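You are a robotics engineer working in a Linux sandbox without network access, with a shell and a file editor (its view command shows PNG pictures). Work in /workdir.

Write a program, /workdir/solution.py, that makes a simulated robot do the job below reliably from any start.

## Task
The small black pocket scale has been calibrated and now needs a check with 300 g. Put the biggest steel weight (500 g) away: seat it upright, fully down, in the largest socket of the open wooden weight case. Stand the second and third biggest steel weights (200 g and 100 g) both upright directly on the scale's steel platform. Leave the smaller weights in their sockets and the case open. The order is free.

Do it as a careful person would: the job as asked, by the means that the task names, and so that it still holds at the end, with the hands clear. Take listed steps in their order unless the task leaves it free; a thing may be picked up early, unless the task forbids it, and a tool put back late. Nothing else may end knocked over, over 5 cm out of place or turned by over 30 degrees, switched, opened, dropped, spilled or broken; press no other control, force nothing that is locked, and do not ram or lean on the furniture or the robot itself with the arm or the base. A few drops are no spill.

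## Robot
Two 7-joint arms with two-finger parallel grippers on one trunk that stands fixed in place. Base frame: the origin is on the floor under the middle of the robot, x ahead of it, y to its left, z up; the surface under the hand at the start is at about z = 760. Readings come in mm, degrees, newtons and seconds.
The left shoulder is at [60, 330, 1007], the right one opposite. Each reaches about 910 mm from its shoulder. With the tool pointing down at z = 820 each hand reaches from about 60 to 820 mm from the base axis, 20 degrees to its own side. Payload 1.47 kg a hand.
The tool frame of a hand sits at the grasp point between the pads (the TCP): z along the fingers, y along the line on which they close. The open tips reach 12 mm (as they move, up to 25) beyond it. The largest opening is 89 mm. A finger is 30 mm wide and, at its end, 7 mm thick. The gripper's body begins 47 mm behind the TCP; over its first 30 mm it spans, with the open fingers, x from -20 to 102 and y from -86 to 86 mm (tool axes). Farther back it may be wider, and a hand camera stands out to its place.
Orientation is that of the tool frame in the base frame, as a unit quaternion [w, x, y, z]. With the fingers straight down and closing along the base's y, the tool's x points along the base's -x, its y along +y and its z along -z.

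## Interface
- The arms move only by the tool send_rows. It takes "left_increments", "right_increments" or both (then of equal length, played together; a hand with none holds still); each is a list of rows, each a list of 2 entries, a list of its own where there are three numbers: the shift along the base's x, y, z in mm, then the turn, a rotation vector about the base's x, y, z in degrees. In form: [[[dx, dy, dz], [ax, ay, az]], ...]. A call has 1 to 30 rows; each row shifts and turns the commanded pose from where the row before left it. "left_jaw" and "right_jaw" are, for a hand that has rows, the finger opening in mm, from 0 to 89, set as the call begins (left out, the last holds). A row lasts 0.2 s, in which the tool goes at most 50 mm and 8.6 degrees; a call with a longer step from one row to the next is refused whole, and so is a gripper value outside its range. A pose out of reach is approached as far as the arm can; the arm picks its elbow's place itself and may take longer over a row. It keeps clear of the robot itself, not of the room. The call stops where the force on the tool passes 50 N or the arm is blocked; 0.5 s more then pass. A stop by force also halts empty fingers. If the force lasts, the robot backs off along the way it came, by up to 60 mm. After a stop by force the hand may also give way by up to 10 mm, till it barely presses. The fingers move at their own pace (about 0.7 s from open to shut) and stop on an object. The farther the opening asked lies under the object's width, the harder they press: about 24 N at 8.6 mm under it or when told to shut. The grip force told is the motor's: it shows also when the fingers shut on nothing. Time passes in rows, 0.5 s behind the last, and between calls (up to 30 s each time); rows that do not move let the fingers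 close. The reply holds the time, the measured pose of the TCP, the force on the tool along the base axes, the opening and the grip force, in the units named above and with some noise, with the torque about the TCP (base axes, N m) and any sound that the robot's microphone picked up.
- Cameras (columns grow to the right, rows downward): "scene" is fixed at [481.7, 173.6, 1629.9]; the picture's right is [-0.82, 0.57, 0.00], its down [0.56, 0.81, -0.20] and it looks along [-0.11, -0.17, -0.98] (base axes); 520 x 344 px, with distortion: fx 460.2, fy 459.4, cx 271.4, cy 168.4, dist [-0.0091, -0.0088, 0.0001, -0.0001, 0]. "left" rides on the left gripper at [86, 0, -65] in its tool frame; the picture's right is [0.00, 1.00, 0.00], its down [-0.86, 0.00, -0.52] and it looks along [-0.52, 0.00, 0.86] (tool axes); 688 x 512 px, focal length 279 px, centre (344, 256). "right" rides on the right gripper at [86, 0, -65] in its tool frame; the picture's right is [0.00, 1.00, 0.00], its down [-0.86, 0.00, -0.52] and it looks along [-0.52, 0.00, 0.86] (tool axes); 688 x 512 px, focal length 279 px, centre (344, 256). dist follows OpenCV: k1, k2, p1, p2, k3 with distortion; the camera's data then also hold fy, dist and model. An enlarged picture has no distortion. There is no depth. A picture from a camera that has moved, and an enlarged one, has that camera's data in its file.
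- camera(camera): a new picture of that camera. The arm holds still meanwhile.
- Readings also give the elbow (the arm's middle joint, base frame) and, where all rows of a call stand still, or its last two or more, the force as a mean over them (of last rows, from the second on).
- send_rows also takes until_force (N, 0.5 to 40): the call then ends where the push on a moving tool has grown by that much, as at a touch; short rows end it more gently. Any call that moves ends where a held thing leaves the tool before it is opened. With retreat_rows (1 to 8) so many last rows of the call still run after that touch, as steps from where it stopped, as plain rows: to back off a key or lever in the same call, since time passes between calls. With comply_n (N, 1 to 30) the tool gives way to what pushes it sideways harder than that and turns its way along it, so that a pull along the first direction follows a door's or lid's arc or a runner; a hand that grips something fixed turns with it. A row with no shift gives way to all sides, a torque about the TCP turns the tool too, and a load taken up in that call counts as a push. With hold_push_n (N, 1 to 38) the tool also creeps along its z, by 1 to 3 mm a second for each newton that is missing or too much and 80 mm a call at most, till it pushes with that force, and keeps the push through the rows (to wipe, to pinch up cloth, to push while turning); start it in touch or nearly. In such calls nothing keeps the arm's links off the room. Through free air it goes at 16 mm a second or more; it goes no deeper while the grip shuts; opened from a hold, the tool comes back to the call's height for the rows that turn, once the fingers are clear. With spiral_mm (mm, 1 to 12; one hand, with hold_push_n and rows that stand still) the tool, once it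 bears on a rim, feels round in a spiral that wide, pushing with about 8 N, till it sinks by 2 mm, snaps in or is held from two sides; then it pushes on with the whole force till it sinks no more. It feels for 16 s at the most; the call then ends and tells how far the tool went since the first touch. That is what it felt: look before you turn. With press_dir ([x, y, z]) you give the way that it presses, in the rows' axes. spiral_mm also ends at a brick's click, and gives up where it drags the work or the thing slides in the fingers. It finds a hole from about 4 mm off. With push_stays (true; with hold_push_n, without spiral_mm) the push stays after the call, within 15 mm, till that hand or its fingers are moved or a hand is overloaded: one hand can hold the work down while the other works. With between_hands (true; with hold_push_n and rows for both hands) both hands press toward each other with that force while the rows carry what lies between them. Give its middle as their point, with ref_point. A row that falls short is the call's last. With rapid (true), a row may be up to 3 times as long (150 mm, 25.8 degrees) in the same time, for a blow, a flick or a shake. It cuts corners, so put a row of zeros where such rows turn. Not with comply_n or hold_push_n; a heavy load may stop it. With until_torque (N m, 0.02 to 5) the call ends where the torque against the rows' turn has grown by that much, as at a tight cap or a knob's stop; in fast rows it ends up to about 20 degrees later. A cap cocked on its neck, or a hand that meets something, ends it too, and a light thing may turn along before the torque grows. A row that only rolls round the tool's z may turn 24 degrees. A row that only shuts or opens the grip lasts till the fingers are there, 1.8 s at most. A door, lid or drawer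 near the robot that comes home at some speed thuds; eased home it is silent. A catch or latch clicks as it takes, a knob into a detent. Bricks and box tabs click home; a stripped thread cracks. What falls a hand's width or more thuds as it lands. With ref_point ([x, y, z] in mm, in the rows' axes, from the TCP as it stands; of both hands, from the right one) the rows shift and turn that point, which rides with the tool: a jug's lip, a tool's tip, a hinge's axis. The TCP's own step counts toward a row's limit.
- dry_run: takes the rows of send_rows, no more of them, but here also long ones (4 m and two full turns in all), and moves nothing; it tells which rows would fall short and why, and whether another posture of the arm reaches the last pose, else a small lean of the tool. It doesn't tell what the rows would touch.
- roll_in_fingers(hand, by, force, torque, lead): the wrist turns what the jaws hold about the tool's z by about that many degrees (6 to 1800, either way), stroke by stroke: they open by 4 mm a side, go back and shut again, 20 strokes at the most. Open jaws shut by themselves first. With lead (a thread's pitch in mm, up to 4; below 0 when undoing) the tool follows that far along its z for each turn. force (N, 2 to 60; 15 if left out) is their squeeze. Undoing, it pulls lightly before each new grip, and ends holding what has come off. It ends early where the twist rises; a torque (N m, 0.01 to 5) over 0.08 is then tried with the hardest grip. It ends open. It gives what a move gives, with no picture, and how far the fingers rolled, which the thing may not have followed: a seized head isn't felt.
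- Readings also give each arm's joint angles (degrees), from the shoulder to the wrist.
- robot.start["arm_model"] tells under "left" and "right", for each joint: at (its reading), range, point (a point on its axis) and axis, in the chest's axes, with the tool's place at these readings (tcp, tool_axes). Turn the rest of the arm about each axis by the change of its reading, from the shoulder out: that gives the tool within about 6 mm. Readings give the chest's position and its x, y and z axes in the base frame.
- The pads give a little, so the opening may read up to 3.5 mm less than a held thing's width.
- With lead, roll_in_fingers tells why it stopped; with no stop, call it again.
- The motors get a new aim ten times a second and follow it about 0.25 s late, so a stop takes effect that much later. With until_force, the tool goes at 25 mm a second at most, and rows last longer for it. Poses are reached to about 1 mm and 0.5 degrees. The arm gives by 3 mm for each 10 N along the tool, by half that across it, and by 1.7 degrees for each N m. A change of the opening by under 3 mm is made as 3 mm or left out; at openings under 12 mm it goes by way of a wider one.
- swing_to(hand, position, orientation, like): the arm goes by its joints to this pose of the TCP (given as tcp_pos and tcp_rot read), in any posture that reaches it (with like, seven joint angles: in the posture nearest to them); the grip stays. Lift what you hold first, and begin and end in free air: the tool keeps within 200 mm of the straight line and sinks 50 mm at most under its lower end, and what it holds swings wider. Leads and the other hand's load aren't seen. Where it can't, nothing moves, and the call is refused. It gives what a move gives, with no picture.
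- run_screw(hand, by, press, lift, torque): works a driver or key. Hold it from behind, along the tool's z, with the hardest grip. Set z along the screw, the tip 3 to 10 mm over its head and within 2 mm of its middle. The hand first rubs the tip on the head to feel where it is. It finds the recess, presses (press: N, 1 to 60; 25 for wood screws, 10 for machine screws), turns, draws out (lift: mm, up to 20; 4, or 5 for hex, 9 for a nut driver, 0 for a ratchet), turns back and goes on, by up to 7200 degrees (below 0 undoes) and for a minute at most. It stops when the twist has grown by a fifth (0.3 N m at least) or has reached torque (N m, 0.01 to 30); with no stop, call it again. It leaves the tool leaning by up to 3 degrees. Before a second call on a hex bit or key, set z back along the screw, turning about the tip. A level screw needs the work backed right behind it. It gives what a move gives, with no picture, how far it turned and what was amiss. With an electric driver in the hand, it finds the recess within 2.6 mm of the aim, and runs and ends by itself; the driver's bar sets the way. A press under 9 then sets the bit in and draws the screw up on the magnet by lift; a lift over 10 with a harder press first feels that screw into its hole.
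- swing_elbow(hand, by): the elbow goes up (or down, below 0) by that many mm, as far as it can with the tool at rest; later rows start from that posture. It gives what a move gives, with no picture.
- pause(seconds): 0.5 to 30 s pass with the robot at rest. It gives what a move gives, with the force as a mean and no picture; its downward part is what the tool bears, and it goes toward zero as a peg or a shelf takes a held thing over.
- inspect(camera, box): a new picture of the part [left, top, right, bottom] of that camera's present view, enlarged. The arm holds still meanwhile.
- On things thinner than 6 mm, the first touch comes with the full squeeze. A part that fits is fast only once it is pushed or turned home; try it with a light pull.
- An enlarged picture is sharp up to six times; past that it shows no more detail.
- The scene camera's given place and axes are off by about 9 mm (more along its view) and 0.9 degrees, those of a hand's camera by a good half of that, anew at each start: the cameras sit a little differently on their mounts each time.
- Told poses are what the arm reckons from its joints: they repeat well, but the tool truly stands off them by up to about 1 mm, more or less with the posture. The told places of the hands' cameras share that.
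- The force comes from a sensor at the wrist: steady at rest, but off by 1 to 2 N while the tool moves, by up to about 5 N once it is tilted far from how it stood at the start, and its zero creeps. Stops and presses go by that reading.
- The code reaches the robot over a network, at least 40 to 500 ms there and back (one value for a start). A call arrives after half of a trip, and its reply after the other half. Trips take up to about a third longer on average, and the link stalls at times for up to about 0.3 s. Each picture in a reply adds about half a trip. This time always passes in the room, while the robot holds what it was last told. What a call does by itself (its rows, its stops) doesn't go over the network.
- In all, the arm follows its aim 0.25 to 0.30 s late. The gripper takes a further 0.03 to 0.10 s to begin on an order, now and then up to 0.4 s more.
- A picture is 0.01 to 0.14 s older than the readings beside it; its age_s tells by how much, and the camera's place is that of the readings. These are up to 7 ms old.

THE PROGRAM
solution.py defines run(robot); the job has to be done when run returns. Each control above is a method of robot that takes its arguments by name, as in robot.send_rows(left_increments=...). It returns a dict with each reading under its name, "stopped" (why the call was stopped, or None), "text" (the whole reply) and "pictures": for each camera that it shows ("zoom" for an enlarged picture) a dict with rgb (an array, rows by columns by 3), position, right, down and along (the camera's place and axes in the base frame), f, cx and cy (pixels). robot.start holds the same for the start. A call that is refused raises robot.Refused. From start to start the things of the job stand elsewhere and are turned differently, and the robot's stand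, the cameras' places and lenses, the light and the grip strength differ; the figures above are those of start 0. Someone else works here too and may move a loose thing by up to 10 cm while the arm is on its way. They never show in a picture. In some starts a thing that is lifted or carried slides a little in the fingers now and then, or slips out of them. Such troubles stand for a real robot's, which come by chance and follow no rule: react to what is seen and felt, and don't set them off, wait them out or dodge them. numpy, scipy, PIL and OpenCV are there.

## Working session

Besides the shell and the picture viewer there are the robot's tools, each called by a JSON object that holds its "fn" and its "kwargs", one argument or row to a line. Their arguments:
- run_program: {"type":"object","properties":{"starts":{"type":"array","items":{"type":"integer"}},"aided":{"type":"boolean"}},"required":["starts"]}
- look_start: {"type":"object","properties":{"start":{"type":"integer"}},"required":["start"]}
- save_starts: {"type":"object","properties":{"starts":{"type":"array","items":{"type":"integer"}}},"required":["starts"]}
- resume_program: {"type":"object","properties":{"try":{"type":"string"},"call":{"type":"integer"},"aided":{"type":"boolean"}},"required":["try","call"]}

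Start 0 reads:
clock: 0.0
left_tcp_pos: [395.9, 239.7, 1040.2]
left_tcp_rot: [0.0, 0.0, 1.0, 0.0]
left_wrist_force: [0.0, 0.0, 0.0]
left_wrist_torque: [0.0, 0.0, 0.0]
left_grip_width: 88.7
left_finger_force: 0.1
left_joint angles: [73.8, -39.3, -43.7, 128.0, -26.1, 83.3, -139.4]
left_elbow: [51.9, 489.8, 1258.0]
right_tcp_pos: [388.1, -50.6, 1127.2]
right_tcp_rot: [0.0, 0.0, 1.0, 0.0]
right_wrist_force: [0.0, 0.0, 0.0]
right_wrist_torque: [0.0, 0.0, 0.0]
right_grip_width: 88.7
right_finger_force: 0.0
right_joint angles: [38.7, -8.1, 1.5, 99.5, 0.2, 88.6, -139.8]
right_elbow: [66.8, -321.9, 1303.9]
chest position: [0.1, -0.2, 1007.0]
chest axes: [[1.0, -0.0002, 0.0], [0.0002, 1.0, 0.0], [0.0, 0.0, 1.0]]
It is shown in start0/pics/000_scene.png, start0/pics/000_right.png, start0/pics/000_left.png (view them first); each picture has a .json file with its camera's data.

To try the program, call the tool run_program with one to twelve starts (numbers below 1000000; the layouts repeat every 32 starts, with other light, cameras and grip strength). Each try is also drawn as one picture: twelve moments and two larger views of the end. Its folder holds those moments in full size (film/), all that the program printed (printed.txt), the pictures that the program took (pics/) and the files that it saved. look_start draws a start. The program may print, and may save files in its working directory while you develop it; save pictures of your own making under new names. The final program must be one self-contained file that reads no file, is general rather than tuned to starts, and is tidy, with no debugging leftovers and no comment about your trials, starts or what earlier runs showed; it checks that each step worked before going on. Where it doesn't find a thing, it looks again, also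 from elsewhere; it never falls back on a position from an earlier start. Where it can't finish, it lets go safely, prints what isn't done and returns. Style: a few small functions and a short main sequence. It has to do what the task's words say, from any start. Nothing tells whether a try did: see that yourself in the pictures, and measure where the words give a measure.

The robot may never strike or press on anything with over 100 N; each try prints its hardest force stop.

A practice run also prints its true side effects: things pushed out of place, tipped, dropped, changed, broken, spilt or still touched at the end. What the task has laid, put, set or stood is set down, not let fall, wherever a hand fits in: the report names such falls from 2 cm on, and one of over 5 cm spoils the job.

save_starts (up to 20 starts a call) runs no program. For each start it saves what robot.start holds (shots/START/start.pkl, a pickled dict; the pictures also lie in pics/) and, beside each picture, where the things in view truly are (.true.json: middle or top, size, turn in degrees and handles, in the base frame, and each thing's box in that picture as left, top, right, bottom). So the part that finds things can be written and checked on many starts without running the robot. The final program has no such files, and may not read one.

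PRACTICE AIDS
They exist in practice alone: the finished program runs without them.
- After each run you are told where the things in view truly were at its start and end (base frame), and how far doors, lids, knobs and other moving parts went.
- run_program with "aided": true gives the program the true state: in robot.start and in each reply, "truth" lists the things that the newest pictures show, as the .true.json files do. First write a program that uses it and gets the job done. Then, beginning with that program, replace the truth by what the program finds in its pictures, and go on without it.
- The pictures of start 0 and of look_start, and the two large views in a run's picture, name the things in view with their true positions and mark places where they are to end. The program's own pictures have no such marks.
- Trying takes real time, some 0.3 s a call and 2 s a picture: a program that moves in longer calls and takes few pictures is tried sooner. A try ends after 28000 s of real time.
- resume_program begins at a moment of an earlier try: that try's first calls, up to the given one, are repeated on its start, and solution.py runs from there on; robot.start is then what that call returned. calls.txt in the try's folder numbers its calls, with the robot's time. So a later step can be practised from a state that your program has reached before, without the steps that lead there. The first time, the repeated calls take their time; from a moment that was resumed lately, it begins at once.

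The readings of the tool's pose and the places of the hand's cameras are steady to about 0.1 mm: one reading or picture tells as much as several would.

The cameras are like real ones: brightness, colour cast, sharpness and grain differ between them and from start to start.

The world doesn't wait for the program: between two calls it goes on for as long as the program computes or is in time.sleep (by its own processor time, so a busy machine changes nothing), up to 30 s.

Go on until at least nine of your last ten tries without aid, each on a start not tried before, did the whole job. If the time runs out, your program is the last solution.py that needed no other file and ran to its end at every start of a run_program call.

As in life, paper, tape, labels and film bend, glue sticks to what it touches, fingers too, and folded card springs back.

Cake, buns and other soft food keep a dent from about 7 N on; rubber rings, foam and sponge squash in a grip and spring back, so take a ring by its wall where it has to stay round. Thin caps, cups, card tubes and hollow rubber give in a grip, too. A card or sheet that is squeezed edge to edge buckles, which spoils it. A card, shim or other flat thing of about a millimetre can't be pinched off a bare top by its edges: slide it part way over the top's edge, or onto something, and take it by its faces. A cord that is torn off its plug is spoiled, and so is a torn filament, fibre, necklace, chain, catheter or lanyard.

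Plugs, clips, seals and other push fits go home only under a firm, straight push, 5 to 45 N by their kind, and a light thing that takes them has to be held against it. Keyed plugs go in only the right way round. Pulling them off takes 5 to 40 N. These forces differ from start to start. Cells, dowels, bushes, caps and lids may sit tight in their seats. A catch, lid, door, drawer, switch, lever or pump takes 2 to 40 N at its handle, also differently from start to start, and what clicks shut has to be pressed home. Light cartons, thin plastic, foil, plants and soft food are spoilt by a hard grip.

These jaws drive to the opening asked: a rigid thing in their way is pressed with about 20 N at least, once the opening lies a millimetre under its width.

```bash
cd /workdir; ls -laR . | head -50; cat start0/pics/*.json; nproc; python3 -c "import cv2, scipy, numpy; print(cv2.__version__, scipy.__version__, numpy.__version__)"
```

```text
.:
total 16
drwxr-xr-x  4 agent agent 4096 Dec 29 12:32 .
drwxr-xr-x 22 root  root  4096 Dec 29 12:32 ..
drwxr-xr-x  2 agent agent 4096 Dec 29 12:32 pics
drwxr-xr-x  3 agent agent 4096 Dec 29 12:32 start0

./pics:
total 8
drwxr-xr-x 2 agent agent 4096 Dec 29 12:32 .
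drwxr-xr-x 4 agent agent 4096 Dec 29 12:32 ..

./start0:
total 12
drwxr-xr-x 3 agent agent 4096 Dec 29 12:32 .
drwxr-xr-x 4 agent agent 4096 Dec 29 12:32 ..
drwxr-xr-x 2 agent agent 4096 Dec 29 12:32 pics

./start0/pics:
total 1316
drwxr-xr-x 2 agent agent   4096 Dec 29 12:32 .
drwxr-xr-x 3 agent agent   4096 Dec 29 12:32 ..
-rw-r--r-- 1 agent agent    194 Jan  1  1970 000_left.json
-rw-r--r-- 1 agent agent 497917 Jan  1  1970 000_left.png
-rw-r--r-- 1 agent agent    193 Jan  1  1970 000_right.json
-rw-r--r-- 1 agent agent 532445 Jan  1  1970 000_right.png
-rw-r--r-- 1 agent agent    274 Jan  1  1970 000_scene.json
-rw-r--r-- 1 agent agent 291502 Jan  1  1970 000_scene.png
{"position": [309.3, 239.7, 1105.2], "right": [-0.0008, 1.0, -0.0007], "down": [0.8557, 0.001, 0.5174], "along": [0.5174, -0.0001, -0.8557], "f": 279.4, "cx": 344.0, "cy": 256.0, "age_s": 0.028}{"position": [301.7, -51.0, 1191.3], "right": [-0.0001, 1.0, 0.001], "down": [0.8557, -0.0004, 0.5174], "along": [0.5174, 0.0009, -0.8557], "f": 279.4, "cx": 344.0, "cy": 256.0, "age_s": 0.027}{"position": [481.7, 173.6, 1629.9], "right": [-0.8217, 0.5699, 0.0], "down": [0.5583, 0.805, -0.2007], "along": [-0.1144, -0.165, -0.9796], "f": 460.2, "cx": 271.4, "cy": 168.4, "fy": 459.4, "dist": [-0.0091, -0.0088, 0.0001, -0.0001, 0], "model": "radial", "age_s": 0.038}2
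4.12.0 1.16.1 2.3.5
```

View /workdir/start0/pics/000_scene.png

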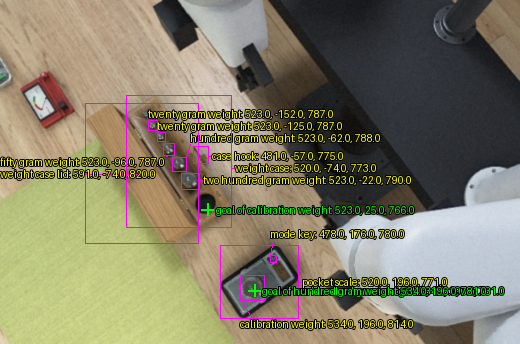

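View /workdir/start0/pics/000_right.png

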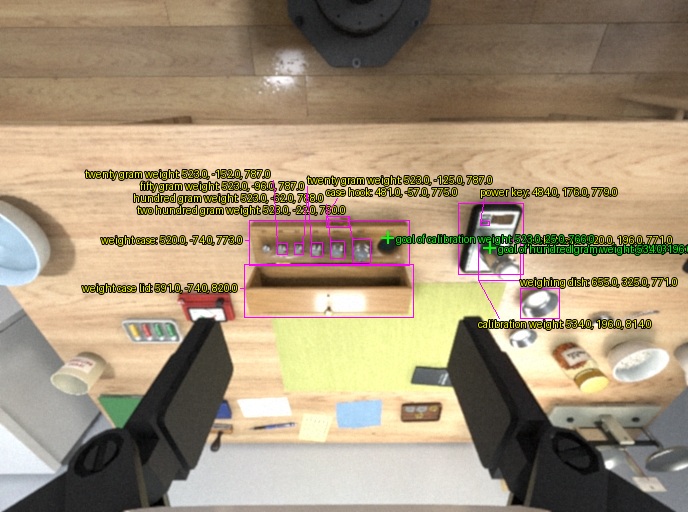

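View /workdir/start0/pics/000_left.png

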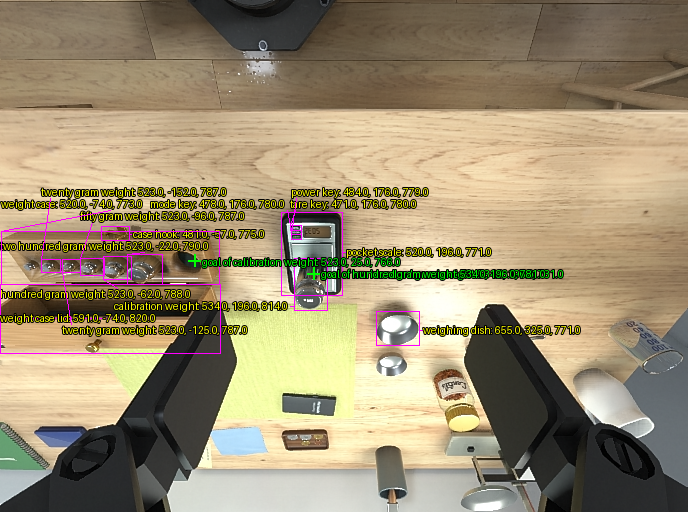

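{"fn": "save_starts", "kwargs": {
  "starts": [0,1,2,3,4,5,6,7,8,9,10,11,12,13,14,15,16,17,18,19]
}}

```text
shots/0: start.pkl, pics/000_scene.true.json, pics/000_right.true.json, pics/000_left.true.json
shots/1: start.pkl, pics/000_scene.true.json, pics/000_right.true.json, pics/000_left.true.json
shots/2: start.pkl, pics/000_scene.true.json, pics/000_right.true.json, pics/000_left.true.json
shots/3: start.pkl, pics/000_scene.true.json, pics/000_right.true.json, pics/000_left.true.json
shots/4: start.pkl, pics/000_scene.true.json, pics/000_right.true.json, pics/000_left.true.json
shots/5: start.pkl, pics/000_scene.true.json, pics/000_right.true.json, pics/000_left.true.json
shots/6: start.pkl, pics/000_scene.true.json, pics/000_right.true.json, pics/000_left.true.json
shots/7: start.pkl, pics/000_scene.true.json, pics/000_right.true.json, pics/000_left.true.json
shots/8: start.pkl, pics/000_scene.true.json, pics/000_right.true.json, pics/000_left.true.json
shots/9: start.pkl, pics/000_scene.true.json, pics/000_right.true.json, pics/000_left.true.json
shots/10: start.pkl, pics/000_scene.true.json, pics/000_right.true.json, pics/000_left.true.json
shots/11: start.pkl, pics/000_scene.true.json, pics/000_right.true.json, pics/000_left.true.json
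shots/12: start.pkl, pics/000_scene.true.json, pics/000_right.true.json, pics/000_left.true.json
shots/13: start.pkl, pics/000_scene.true.json, pics/000_right.true.json, pics/000_left.true.json
shots/14: start.pkl, pics/000_scene.true.json, pics/000_right.true.json, pics/000_left.true.json
shots/15: start.pkl, pics/000_scene.true.json, pics/000_right.true.json, pics/000_left.true.json
shots/16: start.pkl, pics/000_scene.true.json, pics/000_right.true.json, pics/000_left.true.json
shots/17: start.pkl, pics/000_scene.true.json, pics/000_right.true.json, pics/000_left.true.json
shots/18: start.pkl, pics/000_scene.true.json, pics/000_right.true.json, pics/000_left.true.json
shots/19: start.pkl, pics/000_scene.true.json, pics/000_right.true.json, pics/000_left.true.json
```

```bash
cd /workdir; ls -R shots/0; cat shots/0/pics/000_right.true.json; echo; python3 -c "
import pickle
d=pickle.load(open('shots/0/start.pkl','rb'))
for k,v in d.items():
    if k=='pictures':
        for c,p in v.items(): print(c,{a:(b if a!='rgb' else b.shape) for a,b in p.items()})
    else: print(k,repr(v))
"
```

```text
shots/0:
pics
start.pkl

shots/0/pics:
000_left.json
000_left.png
000_left.true.json
000_right.json
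000_right.png
000_right.true.json
000_scene.json
000_scene.png
000_scene.true.json
{"time_s": 0.0, "things": [{"name": "calibration weight", "centre": [534.0, 196.0, 814.0], "size": [38.0, 38.0, 66.0], "yaw": -90.0, "tilt": 0, "foot_top_z": [781.0, 847.0], "box": [478, 241, 520, 280]}, {"name": "five hundred gram socket", "top": [523.0, 25.0, 766.0], "size": [40.0, 40.0], "yaw": -90.0}, {"name": "two hundred gram weight", "centre": [523.0, -22.0, 790.0], "size": [28.0, 28.0, 49.0], "yaw": -109.0, "tilt": 0, "foot_top_z": [766.0, 815.0], "box": [352, 239, 370, 262]}, {"name": "pocket scale platform", "top": [534.0, 196.0, 781.0], "size": [55.0, 78.0], "yaw": -90.0}, {"name": "hundred gram weight", "centre": [523.0, -62.0, 788.0], "size": [22.0, 22.0, 39.0], "yaw": -98.0, "tilt": 0, "foot_top_z": [768.0, 807.0], "box": [330, 241, 344, 258]}, {"name": "tare key", "centre": [471.0, 176.0, 780.0], "handles": [[471.0, 176.0, 781.0]], "moves": "slides", "axis": [0.0, 0.0, -1.0], "now": -0.0, "shut_open": [0.0, 1.0]}, {"name": "mode key", "centre": [478.0, 176.0, 780.0], "handles": [[478.0, 176.0, 781.0]], "moves": "slides", "axis": [0.0, 0.0, -1.0], "now": -0.0, "shut_open": [0.0, 1.0]}, {"name": "power key", "centre": [484.0, 176.0, 779.0], "handles": [[484.0, 176.0, 781.0]], "moves": "slides", "axis": [0.0, 0.0, -1.0], "now": -0.0, "shut_open": [0.0, 1.0], "box": [480, 221, 489, 225]}, {"name": "pocket scale", "centre": [520.0, 196.0, 771.0], "size": [77.0, 127.0, 21.0], "yaw": -90.0, "tilt": 0, "foot_top_z": [760.0, 781.0], "box": [458, 203, 523, 274]}, {"name": "case hook", "centre": [481.0, -57.0, 775.0], "handles": [[117.0, 519.0, 1439.0]], "moves": "turns", "axis": [-1.0, 0.0, 0.0], "pivot": [483.0, -73.0, 774.0], "now": 70.0, "shut_open": [0.0, 70.0], "box": [326, 216,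 349, 227]}, {"name": "weight case lid", "centre": [591.0, -74.0, 820.0], "handles": [[596.0, -74.0, 865.0]], "moves": "turns", "axis": [0.0, 1.0, 0.0], "pivot": [555.0, -74.0, 786.0], "now": 92.0, "shut_open": [0.0, 92.0], "box": [244, 264, 413, 317]}, {"name": "fifty gram weight", "centre": [523.0, -96.0, 787.0], "size": [18.0, 18.0, 31.0], "yaw": -87.0, "tilt": 0, "foot_top_z": [772.0, 803.0], "box": [311, 242, 322, 256]}, {"name": "twenty gram weight", "centre": [523.0, -125.0, 787.0], "size": [13.0, 13.0, 23.0], "yaw": -76.0, "tilt": 0, "foot_top_z": [776.0, 798.0], "box": [294, 243, 303, 254]}, {"name": "weight case", "centre": [520.0, -74.0, 773.0], "size": [256.0, 68.0, 26.0], "yaw": -90.0, "tilt": 0, "foot_top_z": [760.0, 786.0], "box": [249, 220, 409, 265]}, {"name": "twenty gram weight", "centre": [523.0, -152.0, 787.0], "size": [13.0, 13.0, 23.0], "yaw": -65.0, "tilt": 0, "foot_top_z": [776.0, 798.0], "box": [277, 243, 287, 254]}, {"name": "weighing dish", "centre": [655.0, 325.0, 771.0], "size": [68.0, 68.0, 21.0], "yaw": -90.0, "tilt": 0, "foot_top_z": [760.0, 781.0], "box": [520, 288, 559, 318]}]}
stopped None
text 'clock: 0.0\nleft_tcp_pos: [395.9, 239.7, 1040.2]\nleft_tcp_rot: [0.0, 0.0, 1.0, 0.0]\nleft_wrist_force: [0.0, 0.0, 0.0]\nleft_wrist_torque: [0.0, 0.0, 0.0]\nleft_grip_width: 88.7\nleft_finger_force: 0.1\nleft_joint angles: [73.8, -39.3, -43.7, 128.0, -26.1, 83.3, -139.4]\nleft_elbow: [51.9, 489.8, 1258.0]\nright_tcp_pos: [388.1, -50.6, 1127.2]\nright_tcp_rot: [0.0, 0.0, 1.0, 0.0]\nright_wrist_force: [0.0, 0.0, 0.0]\nright_wrist_torque: [0.0, 0.0, 0.0]\nright_grip_width: 88.7\nright_finger_force: 0.0\nright_joint angles: [38.7, -8.1, 1.5, 99.5, 0.2, 88.6, -139.8]\nright_elbow: [66.8, -321.9, 1303.9]\nchest position: [0.1, -0.2, 1007.0]\nchest axes: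 [[1.0, -0.0002, 0.0], [0.0002, 1.0, 0.0], [0.0, 0.0, 1.0]]'
clock 0.0
left_tcp_pos [395.9, 239.7, 1040.2]
left_tcp_rot [0.0, 0.0, 1.0, 0.0]
left_wrist_force [0.0, 0.0, 0.0]
left_wrist_torque [0.0, 0.0, 0.0]
left_grip_width 88.7
left_finger_force 0.1
left_joint angles [73.8, -39.3, -43.7, 128.0, -26.1, 83.3, -139.4]
left_elbow [51.9, 489.8, 1258.0]
right_tcp_pos [388.1, -50.6, 1127.2]
right_tcp_rot [0.0, 0.0, 1.0, 0.0]
right_wrist_force [0.0, 0.0, 0.0]
right_wrist_torque [0.0, 0.0, 0.0]
right_grip_width 88.7
right_finger_force 0.0
right_joint angles [38.7, -8.1, 1.5, 99.5, 0.2, 88.6, -139.8]
right_elbow [66.8, -321.9, 1303.9]
chest position [0.1, -0.2, 1007.0]
chest axes [[1.0, -0.0002, 0.0], [0.0002, 1.0, 0.0], [0.0, 0.0, 1.0]]
scene {'position': array([ 481.7,  173.6, 1629.9]), 'right': array([-0.8217,  0.5699,  0.    ]), 'down': array([ 0.5583,  0.805 , -0.2007]), 'along': array([-0.1144, -0.165 , -0.9796]), 'f': 460.2, 'cx': 271.4, 'cy': 168.4, 'fy': 459.4, 'dist': array([-0.0091, -0.0088,  0.0001, -0.0001,  0.    ]), 'model': 'radial', 'age_s': 0.038, 'rgb': (344, 520, 3)}
right {'position': array([ 301.7,  -51. , 1191.3]), 'right': array([-1.e-04,  1.e+00,  1.e-03]), 'down': array([ 8.557e-01, -4.000e-04,  5.174e-01]), 'along': array([ 0.5174,  0.0009, -0.8557]), 'f': 279.4, 'cx': 344.0, 'cy': 256.0, 'age_s': 0.027, 'rgb': (512, 688, 3)}
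left {'position': array([ 309.3,  239.7, 1105.2]), 'right': array([-8.e-04,  1.e+00, -7.e-04]), 'down': array([0.8557, 0.001 , 0.5174]), 'along': array([ 5.174e-01, -1.000e-04, -8.557e-01]), 'f': 279.4, 'cx': 344.0, 'cy': 256.0, 'age_s': 0.028, 'rgb': (512, 688, 3)}
arm_model {'left': {'at': [73.85, -39.29, -43.71, 128.02, -26.14, 83.28, -139.36], 'range': [[-175.0, 175.0], [-116.0, 118.0], [-175.0, 175.0], [-3.0, 181.0], [-175.0, 175.0], [-95.0, 178.0], [-175.0, 175.0]], 'point': [[60.0, 330.0, 0.0], [60.0, 330.0, 0.0], [8.4, 508.2, 226.8], [51.4, 490.1, 250.8], [338.0, 289.3, 280.1], [338.0, 289.3, 280.1], [395.8, 239.8, 183.2]], 'axis': [[0.0, 0.0, -1.0], [0.9605, 0.2782, 0.0], [0.1761, -0.6082, -0.774], [0.5455, 0.7148, -0.4375], [-0.754, 0.6465, 0.1161], [0.651, 0.7591, 0.0001], [-0.0007, 0.0005, 1.0]], 'slides': [False, False, False, False, False, False, False], 'tcp': [395.9, 239.7, 33.4], 'tool_axes': [[-1.0, -0.0004, -0.0007], [-0.0004, 1.0, -0.0005], [0.0007, -0.0005, -1.0]]}, 'right': {'at': [38.72, -8.11, 1.52, 99.47, 0.24, 88.59, -139.77], 'range': [[-175.0, 175.0], [-116.0, 118.0], [-175.0, 175.0], [-3.0, 181.0], [-175.0, 175.0], [-95.0, 178.0], [-175.0, 175.0]], 'point': [[60.0, -330.0, 0.0], [60.0, -330.0, 0.0], [27.7, -355.9, 290.1], [67.4, -322.3, 297.5], [330.1, -99.8, 366.8], [330.1, -99.8, 366.8], [388.1, -50.6, 269.9]], 'axis': [[0.0, 0.0, 1.0], [-0.6255, 0.7802, 0.0], [-0.1101, -0.0883, 0.99], [-0.6458, 0.7635, -0.0037], [0.7633, 0.6456, -0.0237], [-0.6457, 0.7636, 0.0004], [0.0004, 0.0008, -1.0]], 'slides': [False, False, False, False, False, False, False], 'tcp': [388.2, -50.5, 120.1], 'tool_axes': [[-1.0, 0.0002, -0.0004], [0.0002, 1.0, 0.0008], [0.0004, 0.0008, -1.0]]}}
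```

{"fn": "save_starts", "kwargs": {
  "starts": [20,21,22,23,24,25,26,27,28,29,30,31]
}}

```text
shots/20: start.pkl, pics/000_scene.true.json, pics/000_right.true.json, pics/000_left.true.json
shots/21: start.pkl, pics/000_scene.true.json, pics/000_right.true.json, pics/000_left.true.json
shots/22: start.pkl, pics/000_scene.true.json, pics/000_right.true.json, pics/000_left.true.json
shots/23: start.pkl, pics/000_scene.true.json, pics/000_right.true.json, pics/000_left.true.json
shots/24: start.pkl, pics/000_scene.true.json, pics/000_right.true.json, pics/000_left.true.json
shots/25: start.pkl, pics/000_scene.true.json, pics/000_right.true.json, pics/000_left.true.json
shots/26: start.pkl, pics/000_scene.true.json, pics/000_right.true.json, pics/000_left.true.json
shots/27: start.pkl, pics/000_scene.true.json, pics/000_right.true.json, pics/000_left.true.json
shots/28: start.pkl, pics/000_scene.true.json, pics/000_right.true.json, pics/000_left.true.json
shots/29: start.pkl, pics/000_scene.true.json, pics/000_right.true.json, pics/000_left.true.json
shots/30: start.pkl, pics/000_scene.true.json, pics/000_right.true.json, pics/000_left.true.json
shots/31: start.pkl, pics/000_scene.true.json, pics/000_right.true.json, pics/000_left.true.json
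```

```bash
cd /workdir; mkdir -p dev; cat > dev/summ.py <<'E'
import json,pickle,glob,sys
import numpy as np
for s in range(32):
    try: d=pickle.load(open(f'shots/{s}/start.pkl','rb'))
    except: continue
    T={}
    for c in ['scene','left','right']:
        for t in json.load(open(f'shots/{s}/pics/000_{c}.true.json'))['things']:
            T.setdefault(t['name'],t)
    print('==',s,d['left_tcp_pos'],d['right_tcp_pos'],d['left_tcp_rot'],d['right_tcp_rot'],d['chest position'])
    for n,t in T.items():
        if 'key' in n or 'hook' in n: continue
        print('   ',n,t.get('centre',t.get('top')),t.get('size'),t.get('yaw'),t.get('foot_top_z'),t.get('now'))
E
python3 dev/summ.py | head -150
```

```text
== 0 [395.9, 239.7, 1040.2] [388.1, -50.6, 1127.2] [0.0, 0.0, 1.0, 0.0] [0.0, 0.0, 1.0, 0.0] [0.1, -0.2, 1007.0]
    calibration weight [534.0, 196.0, 814.0] [38.0, 38.0, 66.0] -90.0 [781.0, 847.0] None
    five hundred gram socket [523.0, 25.0, 766.0] [40.0, 40.0] -90.0 None None
    two hundred gram weight [523.0, -22.0, 790.0] [28.0, 28.0, 49.0] -109.0 [766.0, 815.0] None
    pocket scale platform [534.0, 196.0, 781.0] [55.0, 78.0] -90.0 None None
    hundred gram weight [523.0, -62.0, 788.0] [22.0, 22.0, 39.0] -98.0 [768.0, 807.0] None
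    pocket scale [520.0, 196.0, 771.0] [77.0, 127.0, 21.0] -90.0 [760.0, 781.0] None
    weight case lid [591.0, -74.0, 820.0] None None None 92.0
    fifty gram weight [523.0, -96.0, 787.0] [18.0, 18.0, 31.0] -87.0 [772.0, 803.0] None
    twenty gram weight [523.0, -125.0, 787.0] [13.0, 13.0, 23.0] -76.0 [776.0, 798.0] None
    weight case [520.0, -74.0, 773.0] [256.0, 68.0, 26.0] -90.0 [760.0, 786.0] None
    weighing dish [655.0, 325.0, 771.0] [68.0, 68.0, 21.0] -90.0 [760.0, 781.0] None
== 1 [440.1, 143.8, 1031.9] [423.6, -185.3, 1078.4] [0.0, 0.0, 1.0, 0.0] [-0.001, 0.001, 1.0, -0.001] [-0.1, -0.1, 1007.0]
    calibration weight [634.0, 44.0, 814.0] [38.0, 38.0, 66.0] -90.0 [781.0, 847.0] None
    five hundred gram socket [623.0, -127.0, 766.0] [40.0, 40.0] -90.0 None None
    two hundred gram weight [623.0, -174.0, 790.0] [28.0, 28.0, 49.0] -109.0 [766.0, 815.0] None
    pocket scale platform [634.0, 44.0, 781.0] [55.0, 78.0] -90.0 None None
    hundred gram weight [623.0, -214.0, 788.0] [22.0, 22.0, 39.0] -98.0 [768.0, 807.0] None
    pocket scale [620.0, 44.0, 771.0] [77.0, 127.0, 21.0] -90.0 [760.0, 781.0] None
    fifty gram weight [623.0, -248.0, 787.0] [18.0, 18.0, 31.0] -87.0 [772.0, 803.0] None
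    twenty gram weight [623.0, -277.0, 787.0] [13.0, 13.0, 23.0] -76.0 [776.0, 798.0] None
    weight case [620.0, -226.0, 773.0] [256.0, 68.0, 26.0] -90.0 [760.0, 786.0] None
    weight case lid [690.0, -226.0, 820.0] None None None 92.0
    ten gram weight [623.0, -330.0, 787.0] [10.0, 10.0, 18.0] -54.0 [778.0, 796.0] None
    weighing dish [755.0, 325.0, 771.0] [68.0, 68.0, 21.0] -90.0 [760.0, 781.0] None
== 2 [367.6, 134.8, 1112.4] [365.9, -138.7, 1100.6] [0.0, 0.0, 1.0, 0.0] [0.0, 0.0, 1.0, 0.0] [-0.2, -0.1, 1006.9]
    calibration weight [684.0, 58.0, 814.0] [38.0, 38.0, 66.0] -90.0 [781.0, 847.0] None
    five hundred gram socket [673.0, -113.0, 766.0] [40.0, 40.0] -90.0 None None
    two hundred gram weight [673.0, -160.0, 790.0] [28.0, 28.0, 49.0] -109.0 [766.0, 815.0] None
    pocket scale platform [684.0, 58.0, 781.0] [55.0, 78.0] -90.0 None None
    hundred gram weight [673.0, -200.0, 788.0] [22.0, 22.0, 39.0] -98.0 [768.0, 807.0] None
    fifty gram weight [673.0, -234.0, 787.0] [18.0, 18.0, 31.0] -87.0 [772.0, 803.0] None
== 3 [367.2, 137.0, 1115.1] [358.6, -157.0, 1103.0] [-0.001, -0.002, 1.0, 0.001] [0.0, 0.0, 1.0, 0.0] [0.1, -0.0, 1007.2]
    calibration weight [452.0, 100.0, 814.0] [38.0, 38.0, 66.0] -90.0 [781.0, 847.0] None
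    five hundred gram socket [441.0, -71.0, 766.0] [40.0, 40.0] -90.0 None None
    two hundred gram weight [441.0, -118.0, 790.0] [28.0, 28.0, 49.0] -109.0 [766.0, 815.0] None
    pocket scale platform [452.0, 100.0, 781.0] [55.0, 78.0] -90.0 None None
    hundred gram weight [441.0, -157.0, 788.0] [22.0, 22.0, 39.0] -98.0 [768.0, 807.0] None
    weight case lid [509.0, -170.0, 820.0] None None None 92.0
    fifty gram weight [441.0, -191.0, 787.0] [18.0, 18.0, 31.0] -87.0 [772.0, 803.0] None
    twenty gram weight [441.0, -221.0, 787.0] [13.0, 13.0, 23.0] -76.0 [776.0, 798.0] None
    weight case [438.0, -170.0, 773.0] [256.0, 68.0, 26.0] -90.0 [760.0, 786.0] None
    ten gram weight [441.0, -274.0, 787.0] [10.0, 10.0, 18.0] -54.0 [778.0, 796.0] None
    pocket scale [438.0, 100.0, 771.0] [77.0, 127.0, 21.0] -90.0 [760.0, 781.0] None
== 4 [464.8, 385.6, 1074.0] [491.6, -28.5, 1109.5] [0.0, 0.0, 1.0, 0.0] [0.0, 0.001, 1.0, 0.0] [0.0, 0.0, 1007.1]
    calibration weight [534.0, 248.0, 814.0] [38.0, 38.0, 66.0] -90.0 [781.0, 847.0] None
    five hundred gram socket [523.0, 77.0, 766.0] [40.0, 40.0] -90.0 None None
    two hundred gram weight [523.0, 30.0, 790.0] [28.0, 28.0, 49.0] -109.0 [766.0, 815.0] None
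    pocket scale platform [534.0, 248.0, 781.0] [55.0, 78.0] -90.0 None None
    hundred gram weight [523.0, -10.0, 788.0] [22.0, 22.0, 39.0] -98.0 [768.0, 807.0] None
    weight case lid [591.0, -22.0, 820.0] None None None 92.0
    fifty gram weight [523.0, -44.0, 787.0] [18.0, 18.0, 31.0] -87.0 [772.0, 803.0] None
    twenty gram weight [523.0, -73.0, 787.0] [13.0, 13.0, 23.0] -76.0 [776.0, 798.0] None
    pocket scale [520.0, 248.0, 771.0] [77.0, 127.0, 21.0] -90.0 [760.0, 781.0] None
    weight case [520.0, -22.0, 773.0] [256.0, 68.0, 26.0] -90.0 [760.0, 786.0] None
    ten gram weight [523.0, -126.0, 787.0] [10.0, 10.0, 18.0] -54.0 [778.0, 796.0] None
== 5 [376.4, 107.7, 1099.0] [404.0, -225.2, 1105.1] [0.0, 0.0, 1.0, 0.0] [0.001, 0.0, 1.0, 0.002] [-0.0, -0.0, 1006.9]
    calibration weight [634.0, -14.0, 814.0] [38.0, 38.0, 66.0] -90.0 [781.0, 847.0] None
    five hundred gram socket [623.0, -185.0, 766.0] [40.0, 40.0] -90.0 None None
    two hundred gram weight [623.0, -232.0, 790.0] [28.0, 28.0, 49.0] -109.0 [766.0, 815.0] None
    pocket scale platform [634.0, -14.0, 781.0] [55.0, 78.0] -90.0 None None
    hundred gram weight [623.0, -272.0, 788.0] [22.0, 22.0, 39.0] -98.0 [768.0, 807.0] None
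    fifty gram weight [623.0, -306.0, 787.0] [18.0, 18.0, 31.0] -87.0 [772.0, 803.0] None
    weight case [620.0, -284.0, 773.0] [256.0, 68.0, 26.0] -90.0 [760.0, 786.0] None
    twenty gram weight [623.0, -335.0, 787.0] [13.0, 13.0, 23.0] -76.0 [776.0, 798.0] None
    weight case lid [690.0, -284.0, 820.0] None None None 92.0
    ten gram weight [623.0, -388.0, 787.0] [10.0, 10.0, 18.0] -54.0 [778.0, 796.0] None
    pocket scale [620.0, -14.0, 771.0] [77.0, 127.0, 21.0] -90.0 [760.0, 781.0] None
== 6 [589.0, 83.5, 1041.2] [385.9, -255.2, 1085.3] [0.0, -0.001, 1.0, 0.0] [0.0, 0.0, 1.0, 0.0] [0.1, 0.2, 1007.2]
    calibration weight [634.0, -12.0, 814.0] [38.0, 38.0, 66.0] -90.0 [781.0, 847.0] None
    five hundred gram socket [623.0, -183.0, 766.0] [40.0, 40.0] -90.0 None None
    two hundred gram weight [623.0, -230.0, 790.0] [28.0, 28.0, 49.0] -109.0 [766.0, 815.0] None
    pocket scale platform [634.0, -12.0, 781.0] [55.0, 78.0] -90.0 None None
    hundred gram weight [623.0, -270.0, 788.0] [22.0, 22.0, 39.0] -98.0 [768.0, 807.0] None
    pocket scale [620.0, -12.0, 771.0] [77.0, 127.0, 21.0] -90.0 [760.0, 781.0] None
    fifty gram weight [623.0, -304.0, 787.0] [18.0, 18.0, 31.0] -87.0 [772.0, 803.0] None
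    twenty gram weight [623.0, -333.0, 787.0] [13.0, 13.0, 23.0] -76.0 [776.0, 798.0] None
    weight case [620.0, -282.0, 773.0] [256.0, 68.0, 26.0] -90.0 [760.0, 786.0] None
    weighing dish [755.0, 325.0, 771.0] [68.0, 68.0, 21.0] -90.0 [760.0, 781.0] None
    ten gram weight [623.0, -386.0, 787.0] [10.0, 10.0, 18.0] -54.0 [778.0, 796.0] None
== 7 [231.5, 691.6, 1102.9] [462.7, -6.2, 1116.7] [0.001, 0.0, 1.0, -0.001] [0.0, 0.0, 1.0, -0.001] [0.0, -0.1, 1007.1]
    calibration weight [584.0, 324.0, 814.0] [38.0, 38.0, 66.0] -90.0 [781.0, 847.0] None
    five hundred gram socket [573.0, 153.0, 766.0] [40.0, 40.0] -90.0 None None
    two hundred gram weight [573.0, 106.0, 790.0] [28.0, 28.0, 49.0] -109.0 [766.0, 815.0] None
    pocket scale platform [584.0, 324.0, 781.0] [55.0, 78.0] -90.0 None None
    hundred gram weight [573.0, 67.0, 788.0] [22.0, 22.0, 39.0] -98.0 [768.0, 807.0] None
    twenty gram weight [573.0, 3.0, 787.0] [13.0, 13.0, 23.0] -76.0 [776.0, 798.0] None
    fifty gram weight [573.0, 33.0, 787.0] [18.0, 18.0, 31.0] -87.0 [772.0, 803.0] None
    weight case lid [641.0, 54.0, 820.0] None None None 92.0
    ten gram weight [573.0, -50.0, 787.0] [10.0, 10.0, 18.0] -54.0 [778.0, 796.0] None
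    weight case [570.0, 54.0, 773.0] [256.0, 68.0, 26.0] -90.0 [760.0, 786.0] None
    tester slider [695.0, -187.0, 777.0] None None None 0.0
== 8 [350.2, 174.9, 1128.7] [365.3, -138.7, 1119.6] [0.0, 0.0, 1.0, 0.0] [-0.001, -0.001, 1.0, 0.0] [-0.0, -0.0, 1006.9]
    calibration weight [584.0, 92.0, 814.0] [38.0, 38.0, 66.0] -90.0 [781.0, 847.0] None
    five hundred gram socket [573.0, -79.0, 766.0] [40.0, 40.0] -90.0 None None
    two hundred gram weight [573.0, -126.0, 790.0] [28.0, 28.0, 49.0] -109.0 [766.0, 815.0] None
    pocket scale platform [584.0, 92.0, 781.0] [55.0, 78.0] -90.0 None None
    hundred gram weight [573.0, -165.0, 788.0] [22.0, 22.0, 39.0] -98.0 [768.0, 807.0] None
    fifty gram weight [573.0, -199.0, 787.0] [18.0, 18.0, 31.0] -87.0 [772.0, 803.0] None
    twenty gram weight [573.0, -229.0, 787.0] [13.0, 13.0, 23.0] -76.0 [776.0, 798.0] None
    weight case [570.0, -178.0, 773.0] [256.0, 68.0, 26.0] -90.0 [760.0, 786.0] None
    weight case lid [641.0, -178.0, 820.0] None None None 92.0
    ten gram weight [573.0, -282.0, 787.0] [10.0, 10.0, 18.0] -54.0 [778.0, 796.0] None
    pocket scale [570.0, 92.0, 771.0] [77.0, 127.0, 21.0] -90.0 [760.0, 781.0] None
== 9 [444.9, 128.0, 1039.2] [366.7, -137.7, 1130.1] [0.001, 0.0, 1.0, -0.001] [-0.001, 0.001, 1.0, 0.0] [0.1, 0.1, 1007.0]
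    calibration weight [684.0, 69.0, 814.0] [38.0, 38.0, 66.0] -90.0 [781.0, 847.0] None
    five hundred gram socket [673.0, -102.0, 766.0] [40.0, 40.0] -90.0 None None
    two hundred gram weight [673.0, -149.0, 790.0] [28.0, 28.0, 49.0] -109.0 [766.0, 815.0] None
    pocket scale platform [684.0, 69.0, 781.0] [55.0, 78.0] -90.0 None None
    hundred gram weight [673.0, -189.0, 788.0] [22.0, 22.0, 39.0] -98.0 [768.0, 807.0] None
    pocket scale [670.0, 69.0, 771.0] [77.0, 127.0, 21.0] -90.0 [760.0, 781.0] None
== 10 [274.2, 668.8, 1098.0] [462.0, -24.4, 1108.7] [0.0, 0.0, 1.0, 0.0] [0.0, 0.0, 1.0, 0.0] [0.1, 0.0, 1007.0]
    calibration weight [584.0, 245.0, 814.0] [38.0, 38.0, 66.0] -90.0 [781.0, 847.0] None
    five hundred gram socket [573.0, 74.0, 766.0] [40.0, 40.0] -90.0 None None
    two hundred gram weight [573.0, 27.0, 790.0] [28.0, 28.0, 49.0] -109.0 [766.0, 815.0] None
    pocket scale platform [584.0, 245.0, 781.0] [55.0, 78.0] -90.0 None None
    hundred gram weight [573.0, -12.0, 788.0] [22.0, 22.0, 39.0] -98.0 [768.0, 807.0] None
    weight case lid [641.0, -25.0, 820.0] None None None 92.0
    fifty gram weight [573.0, -46.0, 787.0] [18.0, 18.0, 31.0] -87.0 [772.0, 803.0] None
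    twenty gram weight [573.0, -76.0, 787.0] [13.0, 13.0, 23.0] -76.0 [776.0, 798.0] None
    weight case [570.0, -25.0, 773.0] [256.0, 68.0, 26.0] -90.0 [760.0, 786.0] None
    ten gram weight [573.0, -129.0, 787.0] [10.0, 10.0, 18.0] -54.0 [778.0, 796.0] None
    tester slider [695.0, -187.0, 777.0] None None None 0.0
== 11 [341.8, 312.4, 1114.2] [488.3, -72.9, 1126.6] [0.001, 0.0, 1.0, -0.001] [0.0, 0.0, 1.0, 0.0] [0.2, -0.0, 1007.2]
    calibration weight [634.0, 271.0, 814.0] [38.0, 38.0, 66.0] -90.0 [781.0, 847.0] None
    five hundred gram socket [623.0, 100.0, 766.0] [40.0, 40.0] -90.0 None None
    two hundred gram weight [623.0, 53.0, 790.0] [28.0, 28.0, 49.0] -109.0 [766.0, 815.0] None
    pocket scale platform [634.0, 271.0, 781.0] [55.0, 78.0] -90.0 None None
    hundred gram weight [623.0, 13.0, 788.0] [22.0, 22.0, 39.0] -98.0 [768.0, 807.0] None
    twenty gram weight [623.0, -77.0, 787.0] [13.0, 13.0, 23.0] -65.0 [776.0, 798.0] None
    ten gram weight [623.0, -103.0, 787.0] [10.0, 10.0, 18.0] -54.0 [778.0, 796.0] None
    fifty gram weight [623.0, -21.0, 787.0] [18.0, 18.0, 31.0] -87.0 [772.0, 803.0] None
    weight case lid [691.0, 1.0, 820.0] None None None 92.0
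    weight case [620.0, 1.0, 773.0] [256.0, 68.0, 26.0] -90.0 [760.0, 786.0] None
    pocket scale [620.0, 271.0, 771.0] [77.0, 127.0, 21.0] -90.0 [760.0, 781.0] None
    tester slider [744.0, -187.0, 777.0] None None None 0.0
== 12 [358.3, 293.1, 1108.0] [494.2, -85.2, 1123.8] [0.001, 0.001, 1.0, -0.001] [0.0, 0.0, 1.0, 0.0] [0.0, -0.1, 1007.1]
    calibration weight [584.0, 230.0, 814.0] [38.0, 38.0, 66.0] -90.0 [781.0, 847.0] None
    five hundred gram socket [573.0, 59.0, 766.0] [40.0, 40.0] -90.0 None None
    two hundred gram weight [573.0, 12.0, 790.0] [28.0, 28.0, 49.0] -109.0 [766.0, 815.0] None
    pocket scale platform [584.0, 230.0, 781.0] [55.0, 78.0] -90.0 None None
    hundred gram weight [573.0, -28.0, 788.0] [22.0, 22.0, 39.0] -98.0 [768.0, 807.0] None
    weight case lid [641.0, -40.0, 820.0] None None None 92.0
    twenty gram weight [573.0, -91.0, 787.0] [13.0, 13.0, 23.0] -76.0 [776.0, 798.0] None
    fifty gram weight [573.0, -62.0, 787.0] [18.0, 18.0, 31.0] -87.0 [772.0, 803.0] None
    ten gram weight [573.0, -144.0, 787.0] [10.0, 10.0, 18.0] -54.0 [778.0, 796.0] None
    weight case [570.0, -40.0, 773.0] [256.0, 68.0, 26.0] -90.0 [760.0, 786.0] None
    pocket scale [570.0, 230.0, 771.0] [77.0, 127.0, 21.0] -90.0 [760.0, 781.0] None
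== 13 [441.5, 140.0, 1050.3] [415.0, -205.5, 1031.2] [0.001, 0.0, 1.0, -0.001] [0.001, 0.0, 1.0, 0.0] [-0.1, -0.1, 1007.0]
    calibration weight [634.0, 82.0, 814.0] [38.0, 38.0, 66.0] -90.0 [781.0, 847.0] NoneTraceback (most recent call last):
  File "/workdir/dev/summ.py", line 13, in <module>
    print('   ',n,t.get('centre',t.get('top')),t.get('size'),t.get('yaw'),t.get('foot_top_z'),t.get('now'))
    ~~~~~^^^^^^^^^^^^^^^^^^^^^^^^^^^^^^^^^^^^^^^^^^^^^^^^^^^^^^^^^^^^^^^^^^^^^^^^^^^^^^^^^^^^^^^^^^^^^^^^^^
BrokenPipeError: [Errno 32] Broken pipe
```

```bash
cd /workdir; cat > dev/summ.py <<'E'
import json,pickle,glob,sys
import numpy as np
for s in range(32):
    try: d=pickle.load(open(f'shots/{s}/start.pkl','rb'))
    except: continue
    T={}
    for c in ['scene','left','right']:
        for t in json.load(open(f'shots/{s}/pics/000_{c}.true.json'))['things']:
            T.setdefault(t['name'],t)
    g=lambda n:(T[n].get('centre',T[n].get('top')),T[n].get('yaw')) if n in T else None
    sc=d['pictures']['scene']
    print(s,np.round(d['left_tcp_pos']),np.round(d['right_tcp_pos']),'case',g('weight case'),'scale',g('pocket scale'),'W',g('calibration weight')[0],'cam',np.round(sc['position']),sc['rgb'].shape,round(sc['f']),d['pictures']['left']['f'])
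E
python3 dev/summ.py
python3 - <<'E'
from PIL import Image
for k in range(2):
    W=Image.new('RGB',(520*4,344*4))
    for i in range(16):
        im=Image.open(f'/workdir/shots/{k*16+i}/pics/000_scene.png').convert('RGB')
        W.paste(im.resize((520,344)),((i%4)*520,(i//4)*344))
    W.save(f'/workdir/dev/scenes{k}.png')
E
```

```text
0 [ 396.  240. 1040.] [ 388.  -51. 1127.] case ([520.0, -74.0, 773.0], -90.0) scale ([520.0, 196.0, 771.0], -90.0) W [534.0, 196.0, 814.0] cam [ 482.  174. 1630.] (344, 520, 3) 460 279.4
1 [ 440.  144. 1032.] [ 424. -185. 1078.] case ([620.0, -226.0, 773.0], -90.0) scale ([620.0, 44.0, 771.0], -90.0) W [634.0, 44.0, 814.0] cam [ 494. -195. 1636.] (344, 520, 3) 477 279.4
2 [ 368.  135. 1112.] [ 366. -139. 1101.] case None scale None W [684.0, 58.0, 814.0] cam [ 610. -205. 1664.] (344, 520, 3) 415 279.4
3 [ 367.  137. 1115.] [ 359. -157. 1103.] case ([438.0, -170.0, 773.0], -90.0) scale ([438.0, 100.0, 771.0], -90.0) W [452.0, 100.0, 814.0] cam [ 415.  -69. 1635.] (344, 520, 3) 471 279.4
4 [ 465.  386. 1074.] [ 492.  -28. 1110.] case ([520.0, -22.0, 773.0], -90.0) scale ([520.0, 248.0, 771.0], -90.0) W [534.0, 248.0, 814.0] cam [ 225.  301. 1628.] (344, 520, 3) 477 279.4
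5 [ 376.  108. 1099.] [ 404. -225. 1105.] case ([620.0, -284.0, 773.0], -90.0) scale ([620.0, -14.0, 771.0], -90.0) W [634.0, -14.0, 814.0] cam [ 723.  -99. 1649.] (344, 520, 3) 477 279.4
6 [ 589.   84. 1041.] [ 386. -255. 1085.] case ([620.0, -282.0, 773.0], -90.0) scale ([620.0, -12.0, 771.0], -90.0) W [634.0, -12.0, 814.0] cam [ 653.    3. 1633.] (344, 520, 3) 472 279.4
7 [ 232.  692. 1103.] [ 463.   -6. 1117.] case ([570.0, 54.0, 773.0], -90.0) scale None W [584.0, 324.0, 814.0] cam [ 657.  131. 1751.] (344, 520, 3) 362 279.4
8 [ 350.  175. 1129.] [ 365. -139. 1120.] case ([570.0, -178.0, 773.0], -90.0) scale ([570.0, 92.0, 771.0], -90.0) W [584.0, 92.0, 814.0] cam [ 531.   64. 1663.] (344, 520, 3) 477 279.4
9 [ 445.  128. 1039.] [ 367. -138. 1130.] case None scale ([670.0, 69.0, 771.0], -90.0) W [684.0, 69.0, 814.0] cam [ 476.  -28. 1658.] (344, 520, 3) 477 279.4
10 [ 274.  669. 1098.] [ 462.  -24. 1109.] case ([570.0, -25.0, 773.0], -90.0) scale None W [584.0, 245.0, 814.0] cam [ 178.  286. 1764.] (344, 520, 3) 477 279.4
11 [ 342.  312. 1114.] [ 488.  -73. 1127.] case ([620.0, 1.0, 773.0], -90.0) scale ([620.0, 271.0, 771.0], -90.0) W [634.0, 271.0, 814.0] cam [ 477.   24. 1685.] (344, 520, 3) 475 279.4
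12 [ 358.  293. 1108.] [ 494.  -85. 1124.] case ([570.0, -40.0, 773.0], -90.0) scale ([570.0, 230.0, 771.0], -90.0) W [584.0, 230.0, 814.0] cam [ 250.  188. 1620.] (344, 520, 3) 477 279.4
13 [ 442.  140. 1050.] [ 415. -206. 1031.] case ([620.0, -188.0, 773.0], -90.0) scale ([620.0, 82.0, 771.0], -90.0) W [634.0, 82.0, 814.0] cam [ 382.  -17. 1625.] (344, 520, 3) 477 279.4
14 [ 361.  152. 1087.] [ 415. -204. 1071.] case ([570.0, -180.0, 773.0], -90.0) scale ([570.0, 90.0, 771.0], -90.0) W [584.0, 90.0, 814.0] cam [ 269.  106. 1597.] (344, 520, 3) 477 279.4
15 [ 384.  258. 1096.] [ 441. -141. 1066.] case ([403.0, -120.0, 773.0], -90.0) scale ([403.0, 150.0, 771.0], -90.0) W [417.0, 150.0, 814.0] cam [ 451.   93. 1642.] (344, 520, 3) 477 279.4
16 [ 418.  198. 1086.] [ 346. -184. 1127.] case None scale ([670.0, 80.0, 771.0], -90.0) W [684.0, 80.0, 814.0] cam [ 756.  -73. 1672.] (344, 520, 3) 448 279.4
17 [ 465.  303. 1039.] [ 384.  -78. 1106.] case ([536.0, -120.0, 773.0], -90.0) scale ([536.0, 150.0, 771.0], -90.0) W [550.0, 150.0, 814.0] cam [ 271.  231. 1640.] (344, 520, 3) 477 279.4
18 [ 416.  202. 1072.] [ 400. -233. 1111.] case ([670.0, -199.0, 773.0], -90.0) scale ([670.0, 71.0, 771.0], -90.0) W [684.0, 71.0, 814.0] cam [ 764. -198. 1653.] (344, 520, 3) 409 279.4
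19 [ 400.  232. 1062.] [ 387.  -63. 1080.] case ([588.0, -70.0, 773.0], -90.0) scale ([588.0, 200.0, 771.0], -90.0) W [602.0, 200.0, 814.0] cam [ 447.   31. 1638.] (344, 520, 3) 477 279.4
20 [ 414.  344. 1042.] [ 462.  -19. 1068.] case ([570.0, -12.0, 773.0], -90.0) scale ([570.0, 258.0, 771.0], -90.0) W [584.0, 258.0, 814.0] cam [ 422.  228. 1644.] (344, 520, 3) 477 279.4
21 [ 399.  234. 1043.] [ 375. -114. 1082.] case ([525.0, -70.0, 773.0], -90.0) scale ([525.0, 200.0, 771.0], -90.0) W [539.0, 200.0, 814.0] cam [ 567.    4. 1636.] (344, 520, 3) 477 279.4
22 [ 434.  159. 1038.] [ 359. -157. 1089.] case ([520.0, -215.0, 773.0], -90.0) scale ([520.0, 55.0, 771.0], -90.0) W [534.0, 55.0, 814.0] cam [ 244.   63. 1626.] (344, 520, 3) 477 279.4
23 [ 429.  317. 1030.] [ 382.  -89. 1125.] case None scale ([670.0, 265.0, 771.0], -90.0) W [684.0, 265.0, 814.0] cam [ 654.  185. 1697.] (344, 520, 3) 389 279.4
24 [ 430.  172. 1065.] [ 360. -153. 1131.] case ([520.0, -179.0, 773.0], -90.0) scale ([520.0, 91.0, 771.0], -90.0) W [534.0, 91.0, 814.0] cam [ 630.  112. 1606.] (344, 520, 3) 477 279.4
25 [ 345.  308. 1134.] [ 392.   -7. 1126.] case ([620.0, 59.0, 773.0], -90.0) scale None W [634.0, 329.0, 814.0] cam [ 718.  205. 1638.] (344, 520, 3) 476 279.4
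26 [ 461.  422. 1045.] [ 388.  -53. 1083.] case None scale ([520.0, 289.0, 771.0], -90.0) W [534.0, 289.0, 814.0] cam [ 581.  429. 1604.] (344, 520, 3) 451 279.4
27 [ 382.   89. 1102.] [ 411. -211. 1070.] case ([520.0, -246.0, 773.0], -90.0) scale ([520.0, 24.0, 771.0], -90.0) W [534.0, 24.0, 814.0] cam [ 599. -159. 1614.] (344, 520, 3) 443 279.4
28 [ 378.  104. 1107.] [ 356. -163. 1099.] case ([520.0, -226.0, 773.0], -90.0) scale ([520.0, 44.0, 771.0], -90.0) W [534.0, 44.0, 814.0] cam [ 538. -138. 1626.] (344, 520, 3) 427 279.4
29 [ 464.  413. 1027.] [ 462.  -20. 1050.] case ([570.0, 82.0, 773.0], -90.0) scale ([570.0, 352.0, 771.0], -90.0) W [584.0, 352.0, 814.0] cam [ 467.  309. 1648.] (344, 520, 3) 477 279.4
30 [ 416.  203. 1029.] [ 383.  -84. 1060.] case ([520.0, -131.0, 773.0], -90.0) scale ([520.0, 139.0, 771.0], -90.0) W [534.0, 139.0, 814.0] cam [ 342.   90. 1635.] (344, 520, 3) 477 279.4
31 [ 391.  248. 1064.] [ 371. -124. 1105.] case ([520.0, -131.0, 773.0], -90.0) scale ([520.0, 139.0, 771.0], -90.0) W [534.0, 139.0, 814.0] cam [ 372.  -35. 1650.] (344, 520, 3) 456 279.4
```

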